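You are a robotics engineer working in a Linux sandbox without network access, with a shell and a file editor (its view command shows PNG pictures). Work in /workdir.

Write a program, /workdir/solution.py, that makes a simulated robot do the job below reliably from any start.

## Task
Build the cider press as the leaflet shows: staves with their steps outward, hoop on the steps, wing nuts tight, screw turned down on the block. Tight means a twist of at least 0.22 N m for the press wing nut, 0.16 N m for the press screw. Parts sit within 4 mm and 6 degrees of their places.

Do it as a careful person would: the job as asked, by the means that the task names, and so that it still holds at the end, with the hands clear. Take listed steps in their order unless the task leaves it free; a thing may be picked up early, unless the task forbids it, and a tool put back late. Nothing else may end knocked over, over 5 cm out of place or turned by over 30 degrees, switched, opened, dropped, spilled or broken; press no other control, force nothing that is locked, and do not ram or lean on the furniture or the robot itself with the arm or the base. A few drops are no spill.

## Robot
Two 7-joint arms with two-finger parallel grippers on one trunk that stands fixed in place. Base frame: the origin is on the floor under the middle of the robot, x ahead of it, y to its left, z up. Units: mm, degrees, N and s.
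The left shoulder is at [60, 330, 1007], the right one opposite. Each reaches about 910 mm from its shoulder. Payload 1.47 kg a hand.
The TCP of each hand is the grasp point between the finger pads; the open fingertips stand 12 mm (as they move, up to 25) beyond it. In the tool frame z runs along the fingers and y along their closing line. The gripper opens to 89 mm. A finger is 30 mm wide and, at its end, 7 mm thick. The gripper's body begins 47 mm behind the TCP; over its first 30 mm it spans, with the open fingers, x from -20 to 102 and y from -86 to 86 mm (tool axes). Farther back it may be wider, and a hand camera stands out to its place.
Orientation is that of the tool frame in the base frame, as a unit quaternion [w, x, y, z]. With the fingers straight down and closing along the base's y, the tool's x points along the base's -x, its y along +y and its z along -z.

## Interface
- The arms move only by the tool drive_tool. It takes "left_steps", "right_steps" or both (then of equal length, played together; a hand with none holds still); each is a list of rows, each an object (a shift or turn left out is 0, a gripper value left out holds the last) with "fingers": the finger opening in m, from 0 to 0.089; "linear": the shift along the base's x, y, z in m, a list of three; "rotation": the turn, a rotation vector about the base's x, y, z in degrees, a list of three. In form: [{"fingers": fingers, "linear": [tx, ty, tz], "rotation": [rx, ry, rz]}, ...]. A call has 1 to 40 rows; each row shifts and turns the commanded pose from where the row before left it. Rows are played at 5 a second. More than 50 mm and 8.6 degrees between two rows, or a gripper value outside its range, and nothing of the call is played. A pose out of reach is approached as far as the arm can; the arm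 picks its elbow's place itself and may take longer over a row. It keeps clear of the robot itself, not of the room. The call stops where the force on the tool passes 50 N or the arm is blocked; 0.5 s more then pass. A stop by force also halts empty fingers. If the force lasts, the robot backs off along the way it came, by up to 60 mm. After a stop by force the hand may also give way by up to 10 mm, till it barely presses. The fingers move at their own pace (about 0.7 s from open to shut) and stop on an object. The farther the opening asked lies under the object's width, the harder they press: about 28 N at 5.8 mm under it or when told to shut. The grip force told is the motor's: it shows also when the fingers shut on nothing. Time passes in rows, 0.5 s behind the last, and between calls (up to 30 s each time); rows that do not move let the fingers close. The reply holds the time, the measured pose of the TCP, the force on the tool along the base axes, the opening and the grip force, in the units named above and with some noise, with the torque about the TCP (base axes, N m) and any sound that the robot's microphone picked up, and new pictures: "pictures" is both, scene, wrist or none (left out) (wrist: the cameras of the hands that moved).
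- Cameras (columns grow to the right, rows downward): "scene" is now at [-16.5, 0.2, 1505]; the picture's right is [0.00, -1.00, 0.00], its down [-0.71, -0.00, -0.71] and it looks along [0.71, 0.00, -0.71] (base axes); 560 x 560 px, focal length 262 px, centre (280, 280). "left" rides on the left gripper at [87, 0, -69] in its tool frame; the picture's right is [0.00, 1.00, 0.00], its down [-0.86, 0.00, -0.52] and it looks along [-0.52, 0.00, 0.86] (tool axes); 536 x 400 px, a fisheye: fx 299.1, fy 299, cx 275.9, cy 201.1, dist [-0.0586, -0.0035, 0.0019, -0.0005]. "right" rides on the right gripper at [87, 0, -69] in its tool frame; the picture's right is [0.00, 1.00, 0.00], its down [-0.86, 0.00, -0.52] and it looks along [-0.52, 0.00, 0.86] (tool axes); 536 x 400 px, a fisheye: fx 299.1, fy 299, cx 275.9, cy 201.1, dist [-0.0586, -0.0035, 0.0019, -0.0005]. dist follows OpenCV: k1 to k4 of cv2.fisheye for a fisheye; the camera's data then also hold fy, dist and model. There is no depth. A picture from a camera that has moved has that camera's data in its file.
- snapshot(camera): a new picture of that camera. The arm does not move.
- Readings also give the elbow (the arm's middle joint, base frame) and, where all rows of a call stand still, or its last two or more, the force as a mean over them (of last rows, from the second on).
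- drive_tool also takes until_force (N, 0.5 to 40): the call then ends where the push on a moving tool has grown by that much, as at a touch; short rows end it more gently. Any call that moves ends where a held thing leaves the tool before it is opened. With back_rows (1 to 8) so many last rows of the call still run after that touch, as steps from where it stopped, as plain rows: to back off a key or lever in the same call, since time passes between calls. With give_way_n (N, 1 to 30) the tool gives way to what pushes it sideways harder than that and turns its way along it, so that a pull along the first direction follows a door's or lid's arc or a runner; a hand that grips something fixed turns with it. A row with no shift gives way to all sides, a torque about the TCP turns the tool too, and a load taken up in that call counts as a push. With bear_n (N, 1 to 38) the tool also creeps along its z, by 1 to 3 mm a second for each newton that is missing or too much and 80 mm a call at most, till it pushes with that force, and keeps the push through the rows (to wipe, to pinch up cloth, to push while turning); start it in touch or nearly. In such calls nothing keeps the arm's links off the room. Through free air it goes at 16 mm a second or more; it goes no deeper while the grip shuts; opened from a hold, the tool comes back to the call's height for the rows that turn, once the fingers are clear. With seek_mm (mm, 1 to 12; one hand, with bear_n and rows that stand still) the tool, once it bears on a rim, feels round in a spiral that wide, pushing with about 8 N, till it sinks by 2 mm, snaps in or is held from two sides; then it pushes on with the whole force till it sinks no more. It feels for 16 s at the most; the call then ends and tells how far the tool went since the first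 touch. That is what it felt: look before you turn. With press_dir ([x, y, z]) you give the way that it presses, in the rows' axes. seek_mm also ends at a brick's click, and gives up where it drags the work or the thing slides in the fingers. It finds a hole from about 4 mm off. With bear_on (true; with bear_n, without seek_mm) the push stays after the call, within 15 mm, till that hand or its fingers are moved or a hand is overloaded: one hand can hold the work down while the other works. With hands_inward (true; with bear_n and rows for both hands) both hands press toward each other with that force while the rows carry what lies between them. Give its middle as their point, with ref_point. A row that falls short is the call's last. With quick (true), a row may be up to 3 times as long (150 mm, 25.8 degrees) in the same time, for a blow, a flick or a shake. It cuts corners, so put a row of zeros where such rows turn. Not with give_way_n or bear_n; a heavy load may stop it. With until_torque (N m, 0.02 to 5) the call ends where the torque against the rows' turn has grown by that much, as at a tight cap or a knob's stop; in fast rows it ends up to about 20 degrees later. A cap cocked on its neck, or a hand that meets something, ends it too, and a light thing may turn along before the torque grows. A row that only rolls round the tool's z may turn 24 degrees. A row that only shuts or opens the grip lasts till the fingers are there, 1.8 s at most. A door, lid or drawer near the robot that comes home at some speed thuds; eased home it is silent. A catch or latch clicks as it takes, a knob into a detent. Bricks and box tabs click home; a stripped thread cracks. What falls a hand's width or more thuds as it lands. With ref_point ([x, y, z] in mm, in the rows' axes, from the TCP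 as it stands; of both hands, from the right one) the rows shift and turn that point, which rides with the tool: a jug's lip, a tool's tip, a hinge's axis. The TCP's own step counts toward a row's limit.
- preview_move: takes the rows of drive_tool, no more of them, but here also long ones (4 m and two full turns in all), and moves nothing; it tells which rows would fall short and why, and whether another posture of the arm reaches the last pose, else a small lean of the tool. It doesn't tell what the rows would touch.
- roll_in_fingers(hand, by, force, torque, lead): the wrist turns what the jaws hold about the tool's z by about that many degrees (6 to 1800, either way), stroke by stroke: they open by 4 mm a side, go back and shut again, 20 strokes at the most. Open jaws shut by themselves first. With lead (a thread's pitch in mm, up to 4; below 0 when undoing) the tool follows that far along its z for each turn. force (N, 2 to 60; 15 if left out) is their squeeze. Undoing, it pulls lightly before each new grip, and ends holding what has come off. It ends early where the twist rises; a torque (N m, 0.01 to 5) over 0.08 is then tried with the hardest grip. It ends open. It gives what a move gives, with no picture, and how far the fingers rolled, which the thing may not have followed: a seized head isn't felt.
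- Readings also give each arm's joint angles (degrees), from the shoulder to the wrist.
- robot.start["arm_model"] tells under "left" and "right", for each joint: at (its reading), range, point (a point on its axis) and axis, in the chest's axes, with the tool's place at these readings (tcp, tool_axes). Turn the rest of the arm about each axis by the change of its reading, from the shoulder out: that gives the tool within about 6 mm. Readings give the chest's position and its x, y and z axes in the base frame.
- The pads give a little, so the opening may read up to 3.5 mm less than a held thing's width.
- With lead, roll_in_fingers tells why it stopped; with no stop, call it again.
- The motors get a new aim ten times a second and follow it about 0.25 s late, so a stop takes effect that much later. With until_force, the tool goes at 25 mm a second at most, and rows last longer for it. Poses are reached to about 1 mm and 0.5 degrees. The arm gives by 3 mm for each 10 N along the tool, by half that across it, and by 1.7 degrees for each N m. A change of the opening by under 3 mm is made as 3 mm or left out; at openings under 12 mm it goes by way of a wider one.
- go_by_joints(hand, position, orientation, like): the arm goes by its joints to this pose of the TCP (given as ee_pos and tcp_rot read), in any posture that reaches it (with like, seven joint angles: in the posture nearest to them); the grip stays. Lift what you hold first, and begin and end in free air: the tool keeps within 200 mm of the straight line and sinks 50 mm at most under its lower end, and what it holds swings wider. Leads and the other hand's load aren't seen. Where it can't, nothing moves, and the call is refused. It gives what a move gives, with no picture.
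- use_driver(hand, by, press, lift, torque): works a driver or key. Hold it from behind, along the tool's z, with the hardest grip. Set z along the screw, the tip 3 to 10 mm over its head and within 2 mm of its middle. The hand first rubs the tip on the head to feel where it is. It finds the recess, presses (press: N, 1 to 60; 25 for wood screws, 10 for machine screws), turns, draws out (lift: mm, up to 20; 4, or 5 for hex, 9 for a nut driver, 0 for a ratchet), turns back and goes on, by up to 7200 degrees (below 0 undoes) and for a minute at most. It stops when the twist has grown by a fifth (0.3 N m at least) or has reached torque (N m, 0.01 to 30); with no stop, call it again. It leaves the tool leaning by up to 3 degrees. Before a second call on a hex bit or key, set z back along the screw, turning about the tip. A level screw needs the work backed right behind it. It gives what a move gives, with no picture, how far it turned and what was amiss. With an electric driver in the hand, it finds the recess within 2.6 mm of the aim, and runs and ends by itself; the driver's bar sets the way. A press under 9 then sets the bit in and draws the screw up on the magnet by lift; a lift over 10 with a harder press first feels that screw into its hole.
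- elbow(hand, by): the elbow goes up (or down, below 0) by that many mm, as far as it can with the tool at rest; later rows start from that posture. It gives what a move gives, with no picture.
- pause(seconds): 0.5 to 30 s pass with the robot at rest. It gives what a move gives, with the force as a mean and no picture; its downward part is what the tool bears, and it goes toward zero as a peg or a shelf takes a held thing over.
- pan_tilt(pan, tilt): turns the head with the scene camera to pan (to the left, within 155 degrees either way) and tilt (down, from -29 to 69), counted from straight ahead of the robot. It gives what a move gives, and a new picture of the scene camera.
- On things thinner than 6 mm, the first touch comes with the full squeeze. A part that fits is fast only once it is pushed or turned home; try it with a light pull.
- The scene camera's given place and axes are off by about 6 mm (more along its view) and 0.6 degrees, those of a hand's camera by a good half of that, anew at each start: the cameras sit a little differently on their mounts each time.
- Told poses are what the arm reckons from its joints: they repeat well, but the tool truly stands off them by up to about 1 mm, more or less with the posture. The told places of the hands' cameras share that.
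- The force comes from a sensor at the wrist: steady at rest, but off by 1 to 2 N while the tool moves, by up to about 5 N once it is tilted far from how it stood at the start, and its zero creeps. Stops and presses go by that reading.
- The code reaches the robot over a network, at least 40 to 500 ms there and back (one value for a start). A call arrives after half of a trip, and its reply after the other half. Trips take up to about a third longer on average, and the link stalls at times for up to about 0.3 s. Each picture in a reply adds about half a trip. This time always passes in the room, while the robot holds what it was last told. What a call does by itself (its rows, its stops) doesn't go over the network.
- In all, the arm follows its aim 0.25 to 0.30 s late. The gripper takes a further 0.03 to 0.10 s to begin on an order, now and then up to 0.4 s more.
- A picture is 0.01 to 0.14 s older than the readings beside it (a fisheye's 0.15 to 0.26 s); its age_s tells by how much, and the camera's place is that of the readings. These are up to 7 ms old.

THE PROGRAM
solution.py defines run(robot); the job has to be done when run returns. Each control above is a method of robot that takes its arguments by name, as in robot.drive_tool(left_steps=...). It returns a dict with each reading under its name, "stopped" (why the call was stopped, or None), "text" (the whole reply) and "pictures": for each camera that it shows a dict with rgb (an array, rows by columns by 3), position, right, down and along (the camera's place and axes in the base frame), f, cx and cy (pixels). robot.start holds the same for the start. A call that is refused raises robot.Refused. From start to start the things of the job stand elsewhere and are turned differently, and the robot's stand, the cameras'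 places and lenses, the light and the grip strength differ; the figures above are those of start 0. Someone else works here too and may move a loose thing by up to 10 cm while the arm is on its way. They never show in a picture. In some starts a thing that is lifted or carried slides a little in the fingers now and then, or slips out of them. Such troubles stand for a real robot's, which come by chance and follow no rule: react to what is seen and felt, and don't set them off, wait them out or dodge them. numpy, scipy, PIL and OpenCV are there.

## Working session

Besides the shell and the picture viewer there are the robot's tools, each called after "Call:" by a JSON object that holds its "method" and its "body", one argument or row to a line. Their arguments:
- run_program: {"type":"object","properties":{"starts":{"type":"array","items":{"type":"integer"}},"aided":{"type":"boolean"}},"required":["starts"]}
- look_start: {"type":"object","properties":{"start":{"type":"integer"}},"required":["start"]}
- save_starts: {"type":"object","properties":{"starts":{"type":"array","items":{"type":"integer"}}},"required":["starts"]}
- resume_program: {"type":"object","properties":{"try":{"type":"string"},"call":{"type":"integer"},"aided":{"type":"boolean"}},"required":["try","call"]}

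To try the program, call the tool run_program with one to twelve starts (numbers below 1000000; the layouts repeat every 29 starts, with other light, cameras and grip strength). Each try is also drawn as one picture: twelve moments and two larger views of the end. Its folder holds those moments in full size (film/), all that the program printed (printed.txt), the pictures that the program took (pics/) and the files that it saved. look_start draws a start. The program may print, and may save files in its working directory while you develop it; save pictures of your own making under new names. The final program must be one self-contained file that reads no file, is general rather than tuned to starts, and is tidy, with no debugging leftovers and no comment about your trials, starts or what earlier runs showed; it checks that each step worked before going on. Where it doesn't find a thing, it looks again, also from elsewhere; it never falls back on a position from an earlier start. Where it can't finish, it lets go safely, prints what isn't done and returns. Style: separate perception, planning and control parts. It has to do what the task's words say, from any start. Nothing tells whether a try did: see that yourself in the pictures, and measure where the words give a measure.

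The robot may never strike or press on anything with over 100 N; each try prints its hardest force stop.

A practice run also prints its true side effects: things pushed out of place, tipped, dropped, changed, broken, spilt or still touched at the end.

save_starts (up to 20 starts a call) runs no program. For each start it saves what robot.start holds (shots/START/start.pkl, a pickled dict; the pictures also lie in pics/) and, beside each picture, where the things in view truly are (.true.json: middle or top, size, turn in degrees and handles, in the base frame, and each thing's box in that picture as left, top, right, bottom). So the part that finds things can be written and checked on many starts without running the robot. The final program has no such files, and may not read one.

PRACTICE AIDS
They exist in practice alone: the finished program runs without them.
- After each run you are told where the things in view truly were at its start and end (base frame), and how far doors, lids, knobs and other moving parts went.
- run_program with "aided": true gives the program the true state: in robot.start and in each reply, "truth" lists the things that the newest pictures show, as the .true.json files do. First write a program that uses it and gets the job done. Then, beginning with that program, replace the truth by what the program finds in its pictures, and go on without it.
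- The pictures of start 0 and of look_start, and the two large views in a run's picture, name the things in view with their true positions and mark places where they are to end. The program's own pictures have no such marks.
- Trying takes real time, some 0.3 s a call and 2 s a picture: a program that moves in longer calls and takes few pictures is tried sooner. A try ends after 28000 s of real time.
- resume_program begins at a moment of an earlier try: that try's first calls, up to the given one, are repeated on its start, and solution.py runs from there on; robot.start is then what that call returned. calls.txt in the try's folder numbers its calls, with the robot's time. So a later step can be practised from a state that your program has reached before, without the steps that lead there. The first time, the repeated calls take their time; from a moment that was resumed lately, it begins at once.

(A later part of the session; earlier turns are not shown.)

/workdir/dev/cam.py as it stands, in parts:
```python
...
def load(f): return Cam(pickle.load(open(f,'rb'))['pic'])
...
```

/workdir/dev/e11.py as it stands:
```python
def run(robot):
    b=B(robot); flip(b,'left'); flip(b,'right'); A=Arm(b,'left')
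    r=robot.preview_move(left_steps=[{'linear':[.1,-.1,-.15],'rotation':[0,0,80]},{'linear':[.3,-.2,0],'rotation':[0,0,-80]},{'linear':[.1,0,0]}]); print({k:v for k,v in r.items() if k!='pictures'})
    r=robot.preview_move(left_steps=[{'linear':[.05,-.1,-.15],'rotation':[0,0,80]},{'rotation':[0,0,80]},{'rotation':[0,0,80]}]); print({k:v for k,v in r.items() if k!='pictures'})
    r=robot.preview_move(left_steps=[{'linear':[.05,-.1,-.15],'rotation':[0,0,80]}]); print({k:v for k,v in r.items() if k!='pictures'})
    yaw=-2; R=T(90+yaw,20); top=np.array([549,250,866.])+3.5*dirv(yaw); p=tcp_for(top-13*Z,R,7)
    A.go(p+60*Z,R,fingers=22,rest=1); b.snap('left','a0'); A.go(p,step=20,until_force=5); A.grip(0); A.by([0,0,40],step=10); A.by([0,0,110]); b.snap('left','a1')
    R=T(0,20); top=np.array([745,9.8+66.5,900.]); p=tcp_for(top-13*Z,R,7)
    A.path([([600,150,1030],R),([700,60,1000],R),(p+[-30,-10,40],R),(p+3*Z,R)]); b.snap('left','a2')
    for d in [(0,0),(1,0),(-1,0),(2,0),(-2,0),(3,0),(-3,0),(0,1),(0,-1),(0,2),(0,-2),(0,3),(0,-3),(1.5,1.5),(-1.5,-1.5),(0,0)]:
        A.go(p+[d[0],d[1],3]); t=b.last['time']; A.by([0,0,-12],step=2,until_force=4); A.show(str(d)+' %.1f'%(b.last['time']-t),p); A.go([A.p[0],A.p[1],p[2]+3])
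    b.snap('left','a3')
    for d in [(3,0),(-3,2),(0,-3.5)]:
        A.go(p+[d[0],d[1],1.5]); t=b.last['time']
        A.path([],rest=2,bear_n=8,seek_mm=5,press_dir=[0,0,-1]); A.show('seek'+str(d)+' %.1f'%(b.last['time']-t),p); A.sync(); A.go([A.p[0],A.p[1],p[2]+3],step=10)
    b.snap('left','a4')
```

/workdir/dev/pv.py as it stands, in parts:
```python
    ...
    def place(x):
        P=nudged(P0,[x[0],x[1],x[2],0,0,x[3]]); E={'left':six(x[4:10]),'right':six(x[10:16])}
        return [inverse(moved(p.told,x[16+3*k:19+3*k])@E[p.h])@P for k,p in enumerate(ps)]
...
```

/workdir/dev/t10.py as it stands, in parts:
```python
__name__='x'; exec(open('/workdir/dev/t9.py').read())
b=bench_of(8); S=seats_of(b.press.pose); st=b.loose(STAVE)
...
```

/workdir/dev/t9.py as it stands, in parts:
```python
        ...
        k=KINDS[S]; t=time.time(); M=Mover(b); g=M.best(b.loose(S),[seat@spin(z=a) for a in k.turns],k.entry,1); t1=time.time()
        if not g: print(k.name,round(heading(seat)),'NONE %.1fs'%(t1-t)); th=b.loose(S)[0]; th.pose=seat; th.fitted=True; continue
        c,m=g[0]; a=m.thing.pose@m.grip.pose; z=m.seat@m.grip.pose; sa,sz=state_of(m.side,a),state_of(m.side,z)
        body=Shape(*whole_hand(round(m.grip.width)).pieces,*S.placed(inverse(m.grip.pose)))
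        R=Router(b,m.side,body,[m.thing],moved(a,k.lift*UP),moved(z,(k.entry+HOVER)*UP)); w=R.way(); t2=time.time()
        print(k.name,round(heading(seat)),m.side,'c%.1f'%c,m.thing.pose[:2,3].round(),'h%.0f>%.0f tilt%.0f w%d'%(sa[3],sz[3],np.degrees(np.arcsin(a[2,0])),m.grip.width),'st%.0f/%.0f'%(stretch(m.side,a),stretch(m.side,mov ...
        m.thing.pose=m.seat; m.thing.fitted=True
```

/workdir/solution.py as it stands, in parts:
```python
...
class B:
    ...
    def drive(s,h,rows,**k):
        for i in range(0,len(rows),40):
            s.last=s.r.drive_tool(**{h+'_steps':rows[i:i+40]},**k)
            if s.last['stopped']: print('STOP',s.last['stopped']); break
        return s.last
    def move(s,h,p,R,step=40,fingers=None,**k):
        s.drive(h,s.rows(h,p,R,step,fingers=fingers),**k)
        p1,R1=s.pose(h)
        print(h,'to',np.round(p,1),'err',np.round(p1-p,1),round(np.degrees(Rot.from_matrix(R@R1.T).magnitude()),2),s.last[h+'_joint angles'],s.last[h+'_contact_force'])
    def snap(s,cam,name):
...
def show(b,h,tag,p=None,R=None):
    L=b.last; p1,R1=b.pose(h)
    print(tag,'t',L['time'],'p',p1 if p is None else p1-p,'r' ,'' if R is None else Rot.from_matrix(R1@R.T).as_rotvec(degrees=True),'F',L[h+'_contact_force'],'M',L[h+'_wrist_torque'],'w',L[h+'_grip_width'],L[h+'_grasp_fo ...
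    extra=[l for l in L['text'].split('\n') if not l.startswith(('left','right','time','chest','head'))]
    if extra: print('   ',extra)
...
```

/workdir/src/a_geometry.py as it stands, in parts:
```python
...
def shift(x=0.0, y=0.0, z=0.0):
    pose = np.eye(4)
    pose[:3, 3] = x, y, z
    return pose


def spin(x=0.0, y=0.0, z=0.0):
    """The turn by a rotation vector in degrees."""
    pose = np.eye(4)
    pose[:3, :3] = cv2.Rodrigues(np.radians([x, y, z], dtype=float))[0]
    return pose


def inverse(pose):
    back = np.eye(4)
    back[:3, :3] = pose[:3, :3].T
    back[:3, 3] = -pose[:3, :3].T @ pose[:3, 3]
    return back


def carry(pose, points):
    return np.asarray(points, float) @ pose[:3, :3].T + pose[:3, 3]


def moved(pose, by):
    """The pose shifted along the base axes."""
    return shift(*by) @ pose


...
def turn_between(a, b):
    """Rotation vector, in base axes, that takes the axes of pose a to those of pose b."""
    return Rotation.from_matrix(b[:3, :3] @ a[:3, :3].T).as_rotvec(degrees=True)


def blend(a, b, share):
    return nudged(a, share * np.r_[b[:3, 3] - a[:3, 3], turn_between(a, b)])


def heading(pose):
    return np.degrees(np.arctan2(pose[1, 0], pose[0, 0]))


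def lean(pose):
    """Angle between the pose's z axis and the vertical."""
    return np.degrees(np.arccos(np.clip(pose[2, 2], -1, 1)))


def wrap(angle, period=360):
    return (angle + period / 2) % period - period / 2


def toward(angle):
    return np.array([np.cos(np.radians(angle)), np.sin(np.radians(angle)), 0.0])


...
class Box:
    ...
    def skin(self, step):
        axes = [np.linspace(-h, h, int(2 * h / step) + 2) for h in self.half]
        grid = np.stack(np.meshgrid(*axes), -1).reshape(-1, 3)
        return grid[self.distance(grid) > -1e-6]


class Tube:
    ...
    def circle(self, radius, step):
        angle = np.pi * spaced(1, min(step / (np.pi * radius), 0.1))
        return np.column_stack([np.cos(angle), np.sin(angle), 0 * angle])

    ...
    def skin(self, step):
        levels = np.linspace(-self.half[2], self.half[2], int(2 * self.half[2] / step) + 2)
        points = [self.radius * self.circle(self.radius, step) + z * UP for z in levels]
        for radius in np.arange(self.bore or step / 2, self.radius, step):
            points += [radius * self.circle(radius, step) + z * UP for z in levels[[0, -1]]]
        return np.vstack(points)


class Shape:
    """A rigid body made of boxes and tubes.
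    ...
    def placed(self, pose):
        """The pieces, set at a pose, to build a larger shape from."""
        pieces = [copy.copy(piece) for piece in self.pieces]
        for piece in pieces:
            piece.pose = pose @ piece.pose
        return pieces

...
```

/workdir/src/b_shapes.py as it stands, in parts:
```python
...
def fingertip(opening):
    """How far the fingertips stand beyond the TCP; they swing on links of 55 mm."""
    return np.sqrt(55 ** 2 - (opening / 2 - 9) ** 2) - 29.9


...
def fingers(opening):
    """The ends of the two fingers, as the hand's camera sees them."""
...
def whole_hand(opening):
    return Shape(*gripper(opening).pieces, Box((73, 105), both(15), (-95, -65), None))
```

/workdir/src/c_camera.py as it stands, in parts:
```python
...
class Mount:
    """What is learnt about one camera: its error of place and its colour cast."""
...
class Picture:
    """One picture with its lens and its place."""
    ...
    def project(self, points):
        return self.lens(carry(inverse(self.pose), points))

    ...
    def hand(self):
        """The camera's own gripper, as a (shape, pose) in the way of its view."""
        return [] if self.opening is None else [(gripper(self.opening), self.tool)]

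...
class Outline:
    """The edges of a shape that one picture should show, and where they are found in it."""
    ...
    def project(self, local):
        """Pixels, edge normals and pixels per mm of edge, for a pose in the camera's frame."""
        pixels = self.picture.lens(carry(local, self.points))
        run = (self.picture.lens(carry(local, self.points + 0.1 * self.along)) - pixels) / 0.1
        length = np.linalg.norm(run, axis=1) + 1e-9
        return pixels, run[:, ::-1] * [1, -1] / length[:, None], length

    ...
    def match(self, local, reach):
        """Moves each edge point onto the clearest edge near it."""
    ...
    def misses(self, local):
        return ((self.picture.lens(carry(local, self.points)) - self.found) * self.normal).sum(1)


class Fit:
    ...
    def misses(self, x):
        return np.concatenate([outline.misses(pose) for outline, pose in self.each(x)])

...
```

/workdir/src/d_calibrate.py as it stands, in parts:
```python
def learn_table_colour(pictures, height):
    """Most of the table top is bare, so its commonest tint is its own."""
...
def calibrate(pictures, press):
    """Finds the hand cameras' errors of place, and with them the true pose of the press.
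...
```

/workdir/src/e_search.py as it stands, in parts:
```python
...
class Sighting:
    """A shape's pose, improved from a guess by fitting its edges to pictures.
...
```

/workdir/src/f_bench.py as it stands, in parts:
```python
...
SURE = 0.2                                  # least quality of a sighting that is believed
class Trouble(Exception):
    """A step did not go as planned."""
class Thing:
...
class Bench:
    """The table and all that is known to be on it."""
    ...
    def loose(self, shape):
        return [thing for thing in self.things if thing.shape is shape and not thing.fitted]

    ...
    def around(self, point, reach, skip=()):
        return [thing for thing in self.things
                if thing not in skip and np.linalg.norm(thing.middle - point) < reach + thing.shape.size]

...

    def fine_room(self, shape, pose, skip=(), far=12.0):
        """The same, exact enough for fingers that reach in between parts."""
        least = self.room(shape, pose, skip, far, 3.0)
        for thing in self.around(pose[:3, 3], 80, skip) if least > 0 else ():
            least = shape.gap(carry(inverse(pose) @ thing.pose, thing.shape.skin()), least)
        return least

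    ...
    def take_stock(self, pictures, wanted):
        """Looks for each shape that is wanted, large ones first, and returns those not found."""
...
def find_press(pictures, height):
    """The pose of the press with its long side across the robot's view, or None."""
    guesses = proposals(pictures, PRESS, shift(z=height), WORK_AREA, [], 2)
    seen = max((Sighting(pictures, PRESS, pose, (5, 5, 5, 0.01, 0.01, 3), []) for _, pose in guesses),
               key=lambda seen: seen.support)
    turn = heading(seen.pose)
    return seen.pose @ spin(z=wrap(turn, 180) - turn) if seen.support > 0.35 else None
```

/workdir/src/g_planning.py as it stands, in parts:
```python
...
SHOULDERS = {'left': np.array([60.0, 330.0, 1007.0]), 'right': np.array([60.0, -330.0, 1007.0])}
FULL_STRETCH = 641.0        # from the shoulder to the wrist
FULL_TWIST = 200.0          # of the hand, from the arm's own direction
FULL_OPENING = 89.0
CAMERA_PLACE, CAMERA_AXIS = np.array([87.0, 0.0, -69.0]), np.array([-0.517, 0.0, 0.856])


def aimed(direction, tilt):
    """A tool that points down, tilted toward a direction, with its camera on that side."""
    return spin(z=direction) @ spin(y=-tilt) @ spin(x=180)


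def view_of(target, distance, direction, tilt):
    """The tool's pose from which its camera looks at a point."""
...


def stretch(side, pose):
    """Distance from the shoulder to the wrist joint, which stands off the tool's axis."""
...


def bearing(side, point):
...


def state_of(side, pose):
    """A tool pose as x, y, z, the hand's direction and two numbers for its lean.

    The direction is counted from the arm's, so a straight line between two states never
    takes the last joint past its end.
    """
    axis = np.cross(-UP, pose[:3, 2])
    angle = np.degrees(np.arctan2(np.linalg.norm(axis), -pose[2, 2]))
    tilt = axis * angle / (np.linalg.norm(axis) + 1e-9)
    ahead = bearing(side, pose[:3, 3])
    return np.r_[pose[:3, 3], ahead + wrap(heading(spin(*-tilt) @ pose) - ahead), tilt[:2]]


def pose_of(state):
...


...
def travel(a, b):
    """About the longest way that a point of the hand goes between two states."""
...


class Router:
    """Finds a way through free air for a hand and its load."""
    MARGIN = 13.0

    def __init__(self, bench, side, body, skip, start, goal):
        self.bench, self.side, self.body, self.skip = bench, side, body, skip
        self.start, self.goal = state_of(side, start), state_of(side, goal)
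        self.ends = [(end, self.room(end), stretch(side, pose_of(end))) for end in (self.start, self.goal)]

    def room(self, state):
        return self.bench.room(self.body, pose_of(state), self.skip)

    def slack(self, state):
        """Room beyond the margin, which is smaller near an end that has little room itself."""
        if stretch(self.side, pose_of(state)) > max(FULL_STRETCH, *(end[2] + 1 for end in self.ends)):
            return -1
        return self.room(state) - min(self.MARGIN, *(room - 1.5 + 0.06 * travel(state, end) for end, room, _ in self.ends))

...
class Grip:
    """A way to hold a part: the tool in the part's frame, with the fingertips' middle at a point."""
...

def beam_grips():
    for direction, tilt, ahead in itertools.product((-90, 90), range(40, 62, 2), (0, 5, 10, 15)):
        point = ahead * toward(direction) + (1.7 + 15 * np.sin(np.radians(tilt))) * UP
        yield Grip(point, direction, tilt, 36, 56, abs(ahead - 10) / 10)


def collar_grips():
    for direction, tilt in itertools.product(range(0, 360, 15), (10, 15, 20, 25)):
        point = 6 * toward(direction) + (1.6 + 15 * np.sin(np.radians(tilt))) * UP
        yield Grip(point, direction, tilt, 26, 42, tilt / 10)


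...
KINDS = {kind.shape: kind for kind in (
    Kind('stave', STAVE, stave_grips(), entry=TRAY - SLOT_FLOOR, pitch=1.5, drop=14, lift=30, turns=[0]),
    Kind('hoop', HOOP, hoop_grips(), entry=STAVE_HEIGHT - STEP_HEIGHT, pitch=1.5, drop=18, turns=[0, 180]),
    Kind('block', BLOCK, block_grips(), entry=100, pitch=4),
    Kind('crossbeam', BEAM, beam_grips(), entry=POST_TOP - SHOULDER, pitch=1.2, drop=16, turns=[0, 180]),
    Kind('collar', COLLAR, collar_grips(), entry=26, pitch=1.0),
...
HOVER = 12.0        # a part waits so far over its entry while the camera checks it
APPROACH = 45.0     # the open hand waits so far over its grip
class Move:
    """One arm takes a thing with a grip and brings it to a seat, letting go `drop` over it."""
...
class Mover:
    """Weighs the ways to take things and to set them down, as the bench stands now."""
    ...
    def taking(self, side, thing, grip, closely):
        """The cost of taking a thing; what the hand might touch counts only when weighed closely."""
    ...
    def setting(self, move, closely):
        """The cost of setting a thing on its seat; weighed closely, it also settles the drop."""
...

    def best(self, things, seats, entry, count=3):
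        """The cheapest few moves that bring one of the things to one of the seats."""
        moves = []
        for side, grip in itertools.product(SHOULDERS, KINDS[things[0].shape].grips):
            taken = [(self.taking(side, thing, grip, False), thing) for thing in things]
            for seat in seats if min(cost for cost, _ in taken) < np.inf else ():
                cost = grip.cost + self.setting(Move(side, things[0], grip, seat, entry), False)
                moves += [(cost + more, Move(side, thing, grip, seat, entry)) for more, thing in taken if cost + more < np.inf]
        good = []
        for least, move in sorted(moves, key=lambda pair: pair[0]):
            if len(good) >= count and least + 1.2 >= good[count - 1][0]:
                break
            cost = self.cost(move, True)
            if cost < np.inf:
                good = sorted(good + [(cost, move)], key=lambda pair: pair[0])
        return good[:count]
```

```bash
cd /workdir && python3 - <<'E'
s=open('src/g_planning.py').read()
s=s.replace("FULL_TWIST = 200.0          # of the hand, from the arm's own direction\n","")
s=s.replace('''def state_of(side, pose):
    """A tool pose as x, y, z, the hand's direction and two numbers for its lean.

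    The direction is counted from the arm's, so a straight line between two states never
    takes the last joint past its end.
    """''','''def state_of(side, pose, twist=0.0):
    """A tool pose as x, y, z, the hand's direction and two numbers for its lean.

    The direction lies within half a turn of the arm's own plus the twist, so a straight line
    between two states never takes the last joint past its end.
    """''')
s=s.replace("    ahead = bearing(side, pose[:3, 3])\n","    ahead = bearing(side, pose[:3, 3]) + twist\n")
s=s.replace('''    def __init__(self, bench, side, body, skip, start, goal):
        self.bench, self.side, self.body, self.skip = bench, side, body, skip
        self.start, self.goal = state_of(side, start), state_of(side, goal)
''','''    def __init__(self, bench, side, body, skip, start, goal):
        self.bench, self.side, self.body, self.skip = bench, side, body, skip
        self.start, self.goal = start, goal
        self.nearest = min(start[0], goal[0], FREE_AREA[0][0]) - 1
''')
s=s.replace('''        if stretch(self.side, pose_of(state)) > max(FULL_STRETCH, *(end[2] + 1 for end in self.ends)):
            return -1''','''        farthest = max(FULL_STRETCH - 8, *(end[2] + 1 for end in self.ends))
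        if state[0] < self.nearest or stretch(self.side, pose_of(state)) > farthest:
            return -1''')
s=s.replace("FULL_OPENING = 89.0\n","FULL_OPENING = 89.0\nFREE_AREA = ((520, 760), (-560, 560))       # where things may be set down for a new grip\n")
i=s.index("def beam_grips"); j=s.index("def collar_grips")
s=s[:i]+'''def beam_grips():
    """The beam's weight hangs best under a grip whose tips are a little past its middle."""
    for direction, tilt in itertools.product((-90, 90), (10, 30, 44, 46, 48, 50, 52, 54, 56)):
        for ahead in (-50, -35, -20, 0, 10, 20, 30, 45, 60):
            point = ahead * toward(direction) + (2 + 15 * np.sin(np.radians(tilt))) * UP
            yield Grip(point, direction, tilt, 36, 50, ((ahead - tilt / 5) / 15) ** 2)


'''+s[j:]
i=s.index("    def best(self, things")
s=s[:i]+'''    def best(self, things, seats, entry, count=3):
        """The cheapest few moves that bring one of the things to one of the seats."""
        moves = []
        for side, grip in itertools.product(SHOULDERS, KINDS[things[0].shape].grips):
            taken = [(self.taking(side, thing, grip, False), thing) for thing in things]
            for seat in seats if min(cost for cost, _ in taken) < np.inf else ():
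                cost = grip.cost + self.setting(Move(side, things[0], grip, seat, entry), False)
                moves += [(cost + more, Move(side, thing, grip, seat, entry)) for more, thing in taken]
        return cheapest(moves, lambda move: self.cost(move, True), count)

    def spots(self, thing):
        """Free places on the table, nearest first."""
        spots = [shift(x, y, self.bench.height) for x in np.arange(*FREE_AREA[0], 35) for y in np.arange(*FREE_AREA[1], 40)]
        spots.sort(key=lambda spot: np.linalg.norm(spot[:2, 3] - thing.pose[:2, 3]))
        for spot, turn in itertools.product(spots, range(0, max(thing.shape.period, 90), 30)):
            pose = spot @ spin(z=turn)
            points = carry(pose, thing.shape.skin())
            if points[:, 0].min() > FREE_AREA[0][0] - 20 and self.bench.apart(points, [thing], 26) > 25:
                yield pose

    def detours(self, things, seats, entry, count=3):
        """Moves to a free spot, from which the thing can be brought to a seat with another grip."""
        thing, kind = things[0], KINDS[things[0].shape]
        finals = [Move(side, thing, grip, seat, entry) for side in SHOULDERS for grip in kind.grips for seat in seats]
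        finals = cheapest([(move.grip.cost + self.setting(move, False), move) for move in finals],
                          lambda move: move.grip.cost + self.setting(move, True), 8)
        moves = []
        for spot in self.spots(thing) if finals else ():
            there = Thing(thing.shape, spot)
            then = cheapest([(cost + self.taking(move.side, there, move.grip, False), (cost, move)) for cost, move in finals
                             if self.taking(move.side, there, move.grip, False) < 1.5],
                            lambda final: final[0] + self.taking(final[1].side, there, final[1].grip, True), 1)
            moves += [(cost + then[0][0], move) for cost, move in self.best(things, [spot], 0, 1)] if then else []
            if len(moves) >= 4 * count:
                break
        return sorted(moves, key=lambda pair: pair[0])[:count]


def cheapest(choices, true_cost, count):
    """The best few of (least cost, choice) pairs; true costs are worked out only where they can matter."""
    good = []
    for least, choice in sorted(choices, key=lambda pair: pair[0]):
        if least == np.inf or (len(good) == count and least + 1.2 >= good[-1][0]):
            break
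        cost = true_cost(choice)
        if cost < np.inf:
            good = sorted(good + [(cost, choice)], key=lambda pair: pair[0])[:count]
    return good
'''
open('src/g_planning.py','w').write(s)
s=open('src/f_bench.py').read()
i=s.index("    def room(self"); j=s.index("    def fine_room")
s=s[:i]+'''    def apart(self, points, skip, far):
        """How far the points stay from the things, or `far` if that is less."""
        middle = (points.min(0) + points.max(0)) / 2
        for thing in self.around(middle, np.linalg.norm(points.max(0) - middle) + far, skip):
            far = thing.shape.gap(carry(inverse(thing.pose), points), far)
        return far

    def room(self, shape, pose, skip=(), far=50.0, step=7.0):
        """How far a shape at a pose stays from the table and from the things."""
        points = carry(pose, shape.skin(step))
        return self.apart(points, skip, min(far, points[:, 2].min() - self.height))

'''+s[j:]
open('src/f_bench.py','w').write(s)
s=open('dev/t9.py').read()
s=s.replace("moved(a,k.lift*UP),moved(z,(k.entry+HOVER)*UP)); w","state_of(m.side,moved(a,k.lift*UP)),state_of(m.side,moved(z,(k.entry+HOVER)*UP))); w")
s=s.replace("        if not g: print(k.name,round","""        if not g:
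            d=M.detours(b.loose(S),[seat@spin(z=a) for a in k.turns],k.entry)
            if d:
                m=d[0][1]; print('  detour %.1fs c%.1f'%(time.time()-t1,d[0][0]),m.side,m.thing.pose[:2,3],'->',m.seat[:2,3],round(heading(m.seat))); m.thing.pose=m.seat; t=time.time(); M=Mover(b); g=M.best(b.loose(S),[seat@spin(z=a) for a in k.turns],k.entry,1); t1=time.time()
        if not g: print(k.name,round""")
s=s.replace("        print(k.name,round(heading(seat)),m.side","        if c>9 or not w: print(k.name,round(heading(seat)),m.side")
open('dev/t9.py','w').write(s)
E
cat > src/h_control.py <<'E'


# ======================================================================================
# Control: one arm
# ======================================================================================

HOME_JOINTS = [0, -10, 0, 90, 0, 100, 0]


class Dropped(Trouble):
    """The held thing left the fingers."""


class Arm:
    def __init__(self, robot, side):
        self.robot, self.side = robot, side
        self.sign = 1 if side == 'left' else -1
        self.home = shift(480, 400 * self.sign, 1100) @ aimed(0, 20)
        self.mount, self.camera_places = Mount(), []
        self.load = self.held = None        # the thing in the fingers, and its pose in the tool frame
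        self.note(robot.start)

    def note(self, reply):
        self.reply = reply
        w, x, y, z = self.read('tcp_rot')
        self.pose = shift(*self.read('ee_pos'))
        self.pose[:3, :3] = Rotation.from_quat([x, y, z, w]).as_matrix()

    def read(self, name):
        return np.array(self.reply[f'{self.side}_{name}'], float)

    @property
    def opening(self):
        return float(self.read('grip_width'))

    @property
    def state(self):
        return state_of(self.side, self.pose, self.sign * self.read('joint angles')[6])

    def rows(self, poses):
        poses = [self.pose, *poses]
        return [{'linear': ((b[:3, 3] - a[:3, 3]) / 1000).tolist(), 'rotation': turn_between(a, b).tolist()}
                for a, b in zip(poses, poses[1:])]

    def play(self, rows, look=False, **options):
        """Plays rows, and tells whether they ran to their end."""
        for k in range(0, len(rows), 40):
            wish = {'pictures': 'wrist'} if look and k + 40 >= len(rows) else {}
            self.note(self.robot.drive_tool(**{f'{self.side}_steps': rows[k:k + 40]}, **wish, **options))
            if self.reply['stopped']:
                if self.load and 'left the tool' in self.reply['stopped']:
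                    raise Dropped(f'the {KINDS[self.load.shape].name} slipped out of the fingers')
                return False
        return True

    def reaches(self, poses):
        return 'every row is in reach' in self.robot.preview_move(**{f'{self.side}_steps': self.rows(poses)})

    def follow(self, poses):
        """Moves through free air."""
        if not self.play(self.rows(poses)):
            raise Trouble(f'the {self.side} arm was held up on its way')
        if np.linalg.norm(self.pose[:3, 3] - poses[-1][:3, 3]) > 6 or np.linalg.norm(turn_between(self.pose, poses[-1])) > 3:
            raise Trouble(f'the {self.side} arm fell short')

    def line(self, goal, step):
        count = int(max(np.linalg.norm(goal[:3, 3] - self.pose[:3, 3]) / step,
                        np.linalg.norm(turn_between(self.pose, goal)) / min(step / 2, 8))) + 1
        return [blend(self.pose, goal, (k + 1) / count) for k in range(count)]

    def slide(self, goal, step=12.0):
        """A short, straight move."""
        self.follow(self.line(goal, step))

    def feel(self, goal, force=5.0, step=4.0):
        """A slow, straight move that ends at a touch; tells whether the way was free."""
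        return self.play(self.rows(self.line(goal, step)), until_force=force)

    def set_fingers(self, opening):
        self.play([{'fingers': min(opening, FULL_OPENING) / 1000}])

    def rest(self):
        """Stands still for a moment, which gives steady readings of force and torque."""
        self.play([{}] * 2)

    def go_home(self):
        """Takes up the home pose by the joints, which also gives the elbow its best place."""
        x, y, z, w = Rotation.from_matrix(self.home[:3, :3]).as_quat().tolist()
        self.note(self.robot.go_by_joints(hand=self.side, position=self.home[:3, 3].tolist(),
                                          orientation=[w, x, y, z], like=HOME_JOINTS))

    def look(self):
        """A picture by the hand's camera, taken at rest."""
        self.play([{}] * 2, look=True)
        picture = Picture(self.reply['pictures'][self.side], self.mount, self.opening)
        if self.mount.table is None:
            self.camera_places.append(inverse(self.pose) @ picture.told)
            places = np.array(self.camera_places)
            self.mount.told = shift(*places[:, :3, 3].mean(0))
            self.mount.told[:3, :3] = Rotation.from_matrix(places[:, :3, :3]).mean().as_matrix()
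        self.pose = picture.tool
        return picture
E
cat > src/i_job.py <<'E'


# ======================================================================================
# Control: the job
# ======================================================================================

TABLE_HEIGHT = 740.0        # roughly; the pictures give it exactly
SUPPLIES = [LEAFLET, FULL_RACK, FULL_RACK, HOOP, BLOCK, BEAM, COLLAR, COLLAR, NUT, NUT, FULL_STAND]

# Views of the left hand as (point, distance, direction, tilt); those of the right are their mirror images.
TABLE_VIEWS = [((640, 400, 0), 390, 10, 31), ((850, 330, 0), 390, 0, 42), ((590, 60, 0), 390, -30, 31)]
PRESS_VIEWS = [((0, -10, TRAY), 345, 15, 60), ((0, -10, TRAY), 340, -25, 45), ((0, -10, TRAY), 350, -60, 55)]

IN_HAND = (2.5, 0.4, 2.5, 0.5, 2.5, 0.6)    # spread of a held part's pose along the tool's axes
SLID = (7, 1, 9, 2, 9, 2)                   # the same after a slide in the fingers


class Thread:
    """A part that is turned home with the two fingers as a fork round its wings or bar.

    end: height of the part over the press's foot when it is home; twist: the torque to reach, N m.
    The fork's tips stand `level` over the part's underside, `gap` apart, and leave the part's way
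    for the stroke back by opening to `wide` and rising by `hop`.
    """

    def __init__(self, pitch, end, twist, level, gap, wide, hop, tilt, ahead):
        self.pitch, self.end, self.twist = pitch, end, twist
        self.level, self.gap, self.wide, self.hop, self.tilt, self.ahead = level, gap, wide, hop, tilt, ahead


THREADS = {NUT: Thread(pitch=1.5, end=224, twist=0.42, level=14, gap=13, wide=46, hop=0, tilt=16, ahead=0),
           SCREW: Thread(pitch=2.5, end=170, twist=0.3, level=87, gap=29, wide=89, hop=18, tilt=26, ahead=4)}

# The leaflet's steps: each part with its seat in the frame of the press.
STEPS = ([(STAVE, spin(z=angle) @ shift(SLOT_RING, 0, SLOT_FLOOR))
          for angle in (0, 30, 60, 90, 120, 150, -30, -60, -90, -120, -150, 180)]
         + [(HOOP, shift(z=SLOT_FLOOR + STEP_HEIGHT)), (BLOCK, shift(z=TRAY)), (BEAM, shift(z=SHOULDER))]
         + [(COLLAR, shift(0, side * POST_SPAN, 216)) for side in (1, -1)]
         + [(NUT, shift(0, side * POST_SPAN, 233)) for side in (1, -1)] + [(SCREW, shift(z=184.5))])


def hole_search(pitch):
    """Sideways offsets at which to try a hole, nearest first."""
    spots = [pitch * (i * toward(0) + j * toward(60)) for i in range(-3, 4) for j in range(-3, 4)]
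    return sorted(spots, key=lambda spot: (round(np.linalg.norm(spot), 2), np.arctan2(spot[1], spot[0])))


def misfit(shape, pose, seat):
    """How far a part is from its seat, in mm at its middle and in degrees."""
    off = inverse(seat) @ pose
    turn = abs(wrap(heading(off), shape.period))
    return np.linalg.norm(carry(off, shape.middle) - shape.middle), max(lean(off), turn)


class Job:
    def __init__(self, robot):
        self.robot = robot
        self.arms = {side: Arm(robot, side) for side in SHOULDERS}
        self.bench = None

    # ---- getting about

    def go(self, arm, goal, opening=None):
        """Takes a hand and its load to a pose by a free way, once the other arm is out of it."""
        for other in self.arms.values():
            if other is not arm:
                self.park(other)
        if opening is not None and abs(opening - arm.opening) > 2:
            arm.set_fingers(opening)
        body = whole_hand(round(arm.opening))
        if arm.load:
            body = Shape(*body.pieces, *arm.load.shape.placed(arm.held))
        router = Router(self.bench, arm.side, body, [arm.load], arm.state, state_of(arm.side, goal))
        for seed in range(3):
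            way = router.way(seed)
            if way and arm.reaches(waypoints(way)):
                return arm.follow(router.poses(way))
        raise Trouble(f'the {arm.side} arm has no free way')

    def park(self, arm):
        if np.linalg.norm(arm.pose[:3, 3] - arm.home[:3, 3]) > 10:
            self.go(arm, arm.home)
            arm.go_home()

    # ---- looking round

    def take_views(self, arm, views, origin):
        pictures = []
        for point, distance, direction, tilt in views:
            arm.slide(view_of(origin + np.multiply(point, (1, arm.sign, 1)), distance, arm.sign * direction, tilt), 45)
            pictures.append(arm.look())
        arm.slide(arm.home, 45)
        return pictures

    def survey(self):
        """Finds the press, calibrates the hands' cameras on it and finds the parts."""
        for arm in self.arms.values():
            arm.go_home()
            arm.set_fingers(FULL_OPENING)
        pictures = [p for arm in self.arms.values() for p in self.take_views(arm, TABLE_VIEWS, TABLE_HEIGHT * UP)]
        learn_table_colour(pictures, TABLE_HEIGHT)
        press = find_press(pictures, TABLE_HEIGHT)
        if press is None:
            raise Trouble('the press was not found')
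        pictures += [p for arm in self.arms.values() for p in self.take_views(arm, PRESS_VIEWS, press[:3, 3])]
        press = calibrate(pictures, press)
        if press is None:
            raise Trouble('the cameras could not be calibrated')
        self.bench = Bench(press)
        self.bench.take_stock(pictures, SUPPLIES)

    def see(self, picture, thing, guess, spreads, axes=np.eye(4)):
        """The thing in a picture, sought ever wider round a guess; None if it isn't there."""
        blockers = self.bench.blockers(thing)
        sightings = []
        for spread in spreads:
            sightings.append(Sighting([picture], thing.shape, guess, spread, blockers, axes))
            if sightings[-1].support > 0.6 and sightings[-1].quality > SURE:
                break
        seen = max(sightings, key=lambda seen: seen.quality)
        return seen if seen.quality > SURE else None

    def check_load(self, arm, picture):
        """Updates how the load sits in the fingers."""
        seen = self.see(picture, arm.load, picture.tool @ arm.held, (IN_HAND, SLID), picture.tool)
        if seen is None:
            raise Trouble(f'the {KINDS[arm.load.shape].name} is not seen in the fingers')
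        arm.load.pose = seen.pose
        arm.held = inverse(picture.tool) @ seen.pose

    def offset(self, picture):
        """How far the press seems shifted from this posture of the arm, whose reckoning is not exact."""
        press = self.bench.press
        seen = Sighting([picture], PRESS, press.pose, (0.8, 0.8, 0.4, 0.02, 0.02, 0.02), self.bench.blockers(press))
        return seen.pose @ inverse(press.pose) if seen.support > 0.3 else np.eye(4)

    # ---- taking

    def take(self, move):
        arm, thing, grip = self.arms[move.side], move.thing, move.grip
        self.go(arm, moved(thing.pose @ grip.pose, APPROACH * UP), grip.opening)
        seen = self.see(arm.look(), thing, thing.pose, ((1.5, 1.5, 0.3, 0.2, 0.2, 2), (5, 5, 0.3, 0.2, 0.2, 6)))
        if seen is None:
            raise Trouble(f'the {move.kind.name} is no longer where it was')
        thing.pose = seen.pose
        tool = thing.pose @ grip.pose
        arm.slide(moved(tool, 30 * UP))
        if not arm.feel(tool) and arm.pose[2, 3] > tool[2, 3] + 1.5:
            arm.slide(moved(tool, APPROACH * UP))
            raise Trouble(f'the fingers met something over the {move.kind.name}')
        arm.set_fingers(0)
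        if not -3.5 < arm.opening - grip.width < 2:
            arm.set_fingers(grip.opening)
            arm.slide(moved(tool, APPROACH * UP))
            raise Trouble(f'the fingers missed the {move.kind.name}')
        arm.load, arm.held = thing, shift(*(inverse(arm.pose) @ tool)[:3, 3] * (1, 0, 1)) @ inverse(grip.pose)
        arm.slide(moved(arm.pose, move.kind.lift * UP), 6)
        self.check_load(arm, arm.look())

    # ---- setting down

    def line_up(self, arm, move):
        """Brings the load just over its entry, by the camera; gives the seat as seen from there."""
        for count in range(4):
            picture = arm.look()
            self.check_load(arm, picture)
            seat = self.offset(picture) @ move.seat if move.entry else move.seat
            goal = moved(seat, (move.entry + 4) * UP)
            exact = np.linalg.norm((arm.load.pose - goal)[:2, 3]) < 0.5 and misfit(arm.load.shape, arm.load.pose, goal)[1] < 0.7
            arm.slide(goal @ inverse(arm.held), 6)
            if count and exact or not move.entry:
                break
        return seat

    def height(self, arm, seat):
        """How far the load is over a seat."""
        return (arm.pose @ arm.held)[2, 3] - seat[2, 3]

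    def enter(self, arm, move, seat, tries):
        """Feels for the hole round the place where it was seen; tells whether the load went in."""
        over = moved(seat, (move.entry + 3) * UP) @ inverse(arm.held)
        for count, aside in enumerate(hole_search(move.kind.pitch)[:tries]):
            if count:
                arm.slide(moved(arm.pose, (over[2, 3] - arm.pose[2, 3]) * UP), 4)
                arm.slide(moved(arm.pose, (over[:3, 3] + aside - arm.pose[:3, 3])), 4)
            arm.feel(moved(arm.pose, -9 * UP), 4, 2.5)
            if self.height(arm, seat) < move.entry - 3:
                return True
        arm.slide(over, 4)
        return False

    def lower(self, arm, move, seat, idle_force):
        """Lowers the load to where it is let go, giving way to what rubs on it."""
        for _ in range(6):
            left = self.height(arm, seat) - move.drop
            if left < 0.5 or arm.feel(moved(arm.pose, -(left + (0 if move.drop else 1.5)) * UP)):
                return
            if self.height(arm, seat) - move.drop < 1.5:
                return
            arm.rest()
            aside = (arm.read('contact_force') - idle_force) * (1, 1, 0) * 0.15
            arm.slide(moved(arm.pose, np.clip(aside, -1, 1) + 0.8 * UP))

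    def let_go(self, arm, grip):
        """Opens the fingers as far as there is room, and draws the hand up."""
        thing, arm.load = arm.load, None
        thing.pose = arm.pose @ arm.held
        openings = np.linspace(grip.opening, grip.width + 5, 4)
        arm.set_fingers(next((o for o in openings if self.bench.fine_room(whole_hand(round(o)), arm.pose, [thing]) > 2),
                             openings[-1]))
        up = next((moved(arm.pose, rise * UP) for rise in (APPROACH, 35) if stretch(arm.side, moved(arm.pose, rise * UP)) < FULL_STRETCH),
                  moved(arm.pose, 25 * UP))
        arm.slide(up, 6)

    def set_down(self, move):
        arm, thing = self.arms[move.side], move.thing
        self.go(arm, moved(move.seat, (move.entry + HOVER) * UP) @ inverse(arm.held))
        for tries in (1, 7, 19):
            seat = self.line_up(arm, move)
            arm.rest()
            idle_force = arm.read('contact_force')
            if not move.entry or self.enter(arm, move, seat, tries):
                break
        else:
            raise Trouble(f'the {move.kind.name} does not go in')
        self.lower(arm, move, seat, idle_force)
        self.let_go(arm, move.grip)
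        picture = arm.look()
        seen = self.see(picture, thing, seat, ((1, 1, 1, 0.7, 0.7, 1), (2, 2, 6, 3, 3, 3)))
        if seen is None:
            raise Trouble(f'the {move.kind.name} is not where it was set down')
        thing.pose = seen.pose
        return misfit(thing.shape, seen.pose, seat)

    # ---- the steps

    def choose(self, things, seats, entry):
        """The best move toward a seat that the arm can make."""
        mover = Mover(self.bench)
        for plan in (mover.best, mover.detours):
            for _, move in plan(things, seats, entry):
                arm = self.arms[move.side]
                stops = [moved(move.thing.pose @ move.grip.pose, rise * UP) for rise in (APPROACH, 0)]
                stops += [moved(move.seat @ move.grip.pose, rise * UP) for rise in (move.entry + HOVER, move.drop)]
                if arm.reaches(waypoints([arm.state] + [state_of(move.side, stop) for stop in stops])):
                    return move
        raise Trouble(f'no grip brings the {KINDS[things[0].shape].name} to its place')

    def fit(self, shape, seat):
        """Brings a part of this shape to its seat."""
        kind = KINDS[shape]
        for _ in range(3):
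            move = self.choose(self.bench.loose(shape), [seat @ spin(z=turn) for turn in kind.turns], kind.entry)
            self.take(move)
            off, turned = self.set_down(move)
            if move.entry:
                if off > 3.2 or turned > 5:
                    raise Trouble(f'the {kind.name} sits {off:.1f} mm and {turned:.1f} degrees off')
                move.thing.fitted = True
                return move.thing
        raise Trouble(f'the {kind.name} could not be brought within reach')

    def twist(self, arm, axis):
        """The torque on the tool about an upright axis."""
        lever = (arm.pose[:3, 3] - axis) / 1000
        return arm.read('wrist_torque')[2] + np.cross(lever, arm.read('contact_force'))[2]

    def screw_home(self, thing, seat):
        """Turns a nut or the screw down, half a turn at a stroke, and tightens it."""
        thread, name = THREADS[thing.shape], KINDS[thing.shape].name
        axis, level = seat[:3, 3] * (1, 1, 0), thing.pose[2, 3]
        end = self.bench.height + thread.end
        arm = self.arms['left' if axis[1] > self.bench.press.pose[1, 3] + 50 else 'right']
        direction = bearing(arm.side, axis)

        def fork(roll, rise=0.0):
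            point = axis + (max(level, end) + thread.level + rise) * UP + thread.ahead * toward(direction)
            return moved(aimed(direction, thread.tilt) @ spin(z=roll) @ shift(z=-fingertip(thread.gap)), point)

        def roll_to(start, stop, step, **options):
            count = int(abs(stop - start) / step) + 1
            free = arm.play([{'rotation': (arm.pose[:3, 2] * (stop - start) / count).tolist()}] * count, **options)
            return free, stop + wrap(heading(inverse(fork(stop)) @ arm.pose))

        roll = wrap(direction - heading(thing.pose) - 10, 180) + 10
        self.go(arm, fork(roll, 35), thread.wide)
        for _ in range(int(2 * (level - end) / thread.pitch) + 8):
            arm.slide(fork(roll), 8)
            arm.set_fingers(thread.gap)
            idle = self.twist(arm, axis)
            free, reached = roll_to(roll, 100, 15, until_torque=0.15)
            level -= (reached - roll) / 360 * thread.pitch
            if not free:
                break
            arm.set_fingers(thread.wide)
            if thread.hop:
                arm.slide(fork(100, thread.hop))
            roll = roll_to(100, -80, 23)[1]
        else:
            raise Trouble(f'the {name} does not come tight')
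        for _ in range(25):
            arm.rest()
            loaded = self.twist(arm, axis)
            if loaded - idle > thread.twist:
                break
            reached = roll_to(reached, reached + 2, 3)[1]
        roll_to(reached, reached - 8, 3)
        arm.rest()
        twist = loaded - self.twist(arm, axis)
        arm.set_fingers(thread.wide)
        arm.slide(moved(arm.pose, 35 * UP), 8)
        guess = shift(*axis[:2], end) @ spin(z=direction - reached)
        seen = self.see(arm.look(), thing, guess, ((0.7, 0.7, 1, 0.3, 0.3, 8), (1, 1, 6, 0.5, 0.5, 15)))
        thing.pose = seen.pose if seen else guess
        return twist

    def step(self, shape, seat):
        seat = self.bench.press.pose @ seat
        thing = self.fit(shape, seat)
        if shape in THREADS:
            self.screw_home(thing, seat)

    def build(self):
        self.survey()
        for shape, seat in STEPS:
            self.step(shape, seat)
        for arm in self.arms.values():
            self.park(arm)


def run(robot):
    Job(robot).build()
E
python3 - <<'E'
s=open('/workdir/src/g_planning.py').read()
s=s.replace('''class Router:''','''def waypoints(states):
    """Poses along straight lines between states, close enough to leave no doubt about the way round."""
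    return [pose_of(a + (b - a) * share) for a, b in zip(states, states[1:])
            for share in np.linspace(0, 1, int(travel(a, b) / 250) + 2)[1:]]


class Router:''')
open('/workdir/src/g_planning.py','w').write(s)
E
cat > dev/dbg.py <<'E'


# ---------------- development wrapper ----------------
import pickle, time, traceback, base64
np.set_printoptions(suppress=True, precision=1, linewidth=200)
NAMES = {v: k for k, v in list(globals().items()) if isinstance(v, Shape)}
LOG = open('log.txt', 'w'); T0 = time.time(); ST = {'n': 0, 't': 0, 'pic': 0, 'k': 0}
def log(*a): print('%4d %5.0f' % (ST['n'], ST['t']), *a, file=LOG, flush=True)
class Proxy:
    def __init__(s, r): s.r = r; s.start = r.start; s.Refused = r.Refused
    def __getattr__(s, name):
        f = getattr(s.r, name)
        def g(**k):
            ST['n'] += 1; out = f(**k); ST['t'] = out.get('time', ST['t'])
            extra = [l for l in out['text'].split('\n') if not l.startswith(('left_', 'right_', 'time', 'chest', 'head', 'every row', 'truth'))]
            if name == 'drive_tool' and (extra or 'until_force' in k):
                h = 'left' if 'left_steps' in k else 'right'
                log('    >', h[0], np.array(out[h + '_ee_pos']), 'F', out[h + '_contact_force'], 'M', out[h + '_wrist_torque'], 'w', out[h + '_grip_width'], [e[:12] + e[28:75] if e.startswith('stopped') else e[:120] for e in extra])
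            elif extra: log('    >', name, [e[:200] for e in extra])
            return out
        return g
def six(P, Q): return np.r_[P[:3, 3] - Q[:3, 3], turn_between(Q, P)]
def overlay(picture, shape, pose, blockers, name):
    o = Outline(picture, shape, pose, picture.hand() + blockers); L = inverse(picture.pose) @ pose
    im = cv2.resize(picture.raw[:, :, ::-1], None, fx=2, fy=2, interpolation=cv2.INTER_CUBIC)
    if len(o.points) > 3:
        o.match(L, 2); good = (np.abs(o.misses(L)) < .9) & (o.strength > .3)
        for p, g in zip(o.project(L)[0], good): cv2.circle(im, tuple(int(v) for v in np.rint(((p + .5) * 2 - .5) * 8)), 7, (255, 255, 0) if g else (255, 0, 255), -1, cv2.LINE_AA, 3)
    cv2.imwrite(name + '.jpg', im)
_pi = Picture.__init__
def pi(s, data, *a):
    _pi(s, data, *a); s.raw = np.asarray(data['rgb']); s.data = data; s.n = ST['n']
Picture.__init__ = pi
_si = Sighting.__init__
def si(s, pictures, shape, guess, spread, blockers, axes=np.eye(4)):
    _si(s, pictures, shape, guess, spread, blockers, axes); d = six(s.pose, guess); d = np.r_[d[:3] @ axes[:3, :3], d[3:] @ axes[:3, :3]]
    log('   see', NAMES.get(shape, '?'), len(pictures), 'd', d, 's%.2f a%.2f n%d' % (s.support, s.agreement, s.count), 'err', s.error, s.pose[:3, 3] if len(pictures) > 1 else '')
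    if len(pictures) == 1:
        p = pictures[0]; ST['k'] += 1; name = 'o%04d_%s_%d' % (p.n, NAMES.get(shape, 'x'), ST['k'])
        if shape is not PRESS or s.support < .5: overlay(p, shape, s.pose, blockers, name)
        pickle.dump(dict(data=p.data, opening=p.opening, mount=vars(p.mount), shape=NAMES.get(shape), guess=guess, spread=spread, blockers=[(NAMES.get(a), b) for a, b in blockers], axes=axes, pose=s.pose), open(name + '.pkl', 'wb'))
Sighting.__init__ = si
def wrapm(cls, name, before=None, after=None):
    f = getattr(cls, name)
    def g(s, *a, **k):
        if before: log(name, *before(s, *a))
        try: out = f(s, *a, **k)
        except Trouble as e: log('!!', name, repr(e)); raise
        if after: log(' ' + name, '->', *after(s, out, *a))
        return out
    setattr(cls, name, g)
def desc(m):
    a, z = m.thing.pose @ m.grip.pose, m.seat @ m.grip.pose
    return (m.kind.name, m.side, m.thing.pose[:3, 3], 'to', m.seat[:3, 3], 'h%.0f>%.0f tilt%.0f w%d drop%.0f st%.0f/%.0f' % (state_of(m.side, a)[3], state_of(m.side, z)[3], np.degrees(np.arcsin(z[2, 0])), m.grip.width, m.drop, stretch(m.side, a), stretch(m.side, moved(z, (m.entry + HOVER) * UP))))
wrapm(Job, 'take', lambda s, m: desc(m), lambda s, o, m: ('w', s.arms[m.side].opening, 'q', s.arms[m.side].read('joint angles').round(), 'F', s.arms[m.side].read('contact_force')))
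wrapm(Job, 'enter', None, lambda s, o, arm, m, seat, *a: (o, 'h%.1f' % s.height(arm, seat)))
wrapm(Job, 'lower', None, lambda s, o, arm, m, seat, *a: ('h%.1f' % s.height(arm, seat),))
wrapm(Job, 'set_down', None, lambda s, o, m: (np.array(o),))
wrapm(Job, 'screw_home', None, lambda s, o, *a: (o,))
wrapm(Job, 'twist', None, lambda s, o, *a: ('%.3f' % o,))
def save(job, k):
    pickle.dump(dict(k=k, n=ST['n'], t=ST['t'], things=[(NAMES[t.shape], t.pose, t.fitted) for t in job.bench.things], mounts={h: vars(a.mount) for h, a in job.arms.items()}), open('state%02d.pkl' % k, 'wb'))
_step = Job.step
def step(s, shape, seat, *a):
    k = next(i for i, x in enumerate(STEPS) if x[1] is seat); save(s, k); log('== step', k, NAMES[shape], 'real %.0f' % (time.time() - T0)); ST['step'] = k
    if k >= LAST: raise SystemExit
    return _step(s, shape, seat, *a)
Job.step = step
_run = run
def run(robot):
    global STEPS
    if STATE:
        st = pickle.loads(base64.b64decode(STATE)); ST['n'] = st['n']
        def survey(job):
            job.bench = Bench(st['things'][0][1])
            for n, p, f in st['things'][1:]: t = Thing(globals()[n], p); t.fitted = f; job.bench.things.append(t)
            for h, a in job.arms.items(): vars(a.mount).update(st['mounts'][h])
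        Job.survey = survey; st2 = Job.step
        Job.step = lambda s, shape, seat, *a: st2(s, shape, seat, *a) if next(i for i, x in enumerate(STEPS) if x[1] is seat) >= st['k'] else None
    try: _run(Proxy(robot)); print('end')
    except SystemExit: print('stopped at', LAST)
    except Exception as e: traceback.print_exc(file=LOG); print('step', ST.get('step'), repr(e)[:200])
    log('real %.0f' % (time.time() - T0)); LOG.close()
E
cat > build.py <<'E'
#!/usr/bin/env python3
"""build.py            -> final solution.py;   build.py dbg [LAST] [run step] -> with the development wrapper (and a state to resume from)"""
import sys,glob,base64,pickle
s=''.join(open(f).read() for f in sorted(glob.glob('/workdir/src/[a-z]_*.py')))
if len(sys.argv)>1:
    st=None
    if len(sys.argv)>3:
        raw=open(f'/workdir/runs/{sys.argv[3]}/state{int(sys.argv[4]):02d}.pkl','rb').read(); d=pickle.loads(raw); print('resume at call',d['n'],'time',d['t']); st=base64.b64encode(raw)
    s+=f'\nLAST={sys.argv[2] if len(sys.argv)>2 else 99}\nSTATE={st!r}\n'+open('/workdir/dev/dbg.py').read()
open('/workdir/solution.py','w').write(s); compile(s,'solution.py','exec')
E
chmod +x build.py; ./build.py dbg; python3 dev/t9.py 3 8 5; python3 -m pyflakes solution.py 2>/dev/null | head
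```

```text
start 3
  detour 4.9s c11.2 left [576.18 243.58] -> [520. 240.] 0
stave 30 right c10.0 [520. 240.] h0>30 tilt40 w28 st569/611 room12.0/1.2 drop 14.0 way (3, 27) 0.6+1.4s
stave 60 left c11.0 [623. 295.] h89>-30 tilt15 w8 st510/639 room12.0/2.0 drop 4.0 way (5, 40) 0.8+1.3s
  detour 3.3s c10.7 left [669.19 293.75] -> [730. 280.] -30
stave -30 left c9.5 [730. 280.] h-30>-30 tilt40 w28 st462/603 room12.0/1.2 drop 14.0 way (4, 27) 0.6+1.5s
stave -60 right c13.3 [ 599. -211.] h-95>30 tilt17 w8 st520/637 room12.0/1.6 drop 14.0 way (3, 29) 0.5+3.3s
crossbeam 0 left c11.9 [592.  39.] h-93>-90 tilt52 w36 st480/639 room2.4/4.2 drop 14.0 way (4, 19) 1.8+1.5s
start 8
stave 30 right c15.3 [ 545. -207.] h190>30 tilt35 w28 st599/628 room4.2/1.2 drop 14.0 way (4, 47) 0.7+2.6s
stave 60 left c10.8 [535. 280.] h92>-30 tilt15 w8 st433/639 room12.0/2.0 drop 4.0 way (5, 40) 0.9+1.6s
stave -30 left c15.6 [581. 282.] h-178>-30 tilt35 w28 st620/620 room12.0/1.2 drop 14.0 way (4, 44) 0.5+2.4s
stave -60 right c13.1 [ 590. -199.] h-80>30 tilt17 w8 st496/637 room12.0/1.6 drop 14.0 way (4, 30) 0.5+1.8s
crossbeam 0 right c13.7 [602.   2.] h93>90 tilt56 w36 st497/632 room2.5/3.3 drop 10.0 way (5, 23) 2.0+1.7s
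start 5
stave 30 right c13.0 [ 573. -191.] h158>30 tilt40 w28 st619/612 room12.0/1.2 drop 14.0 way (5, 45) 0.7+4.7s
stave 60 left c11.1 [546. 286.] h98>-30 tilt15 w8 st450/640 room12.0/2.0 drop 4.0 way (5, 41) 0.9+2.1s
stave -30 left c17.3 [592. 293.] h-172>-30 tilt35 w28 st628/621 room12.0/1.2 drop 14.0 way (4, 46) 0.7+3.8s
stave -60 right c13.4 [ 615. -208.] h-112>30 tilt17 w8 st556/638 room12.0/1.6 drop 14.0 way (3, 32) 0.5+4.1s
crossbeam 0 left c11.3 [562.  21.] h-93>-90 tilt52 w36 st459/641 room3.0/4.0 drop 6.0 way (4, 18) 1.8+1.5s
  detour 0.9s c4.9 right [ 737.78 -332.03] -> [ 695. -320.] 0
```

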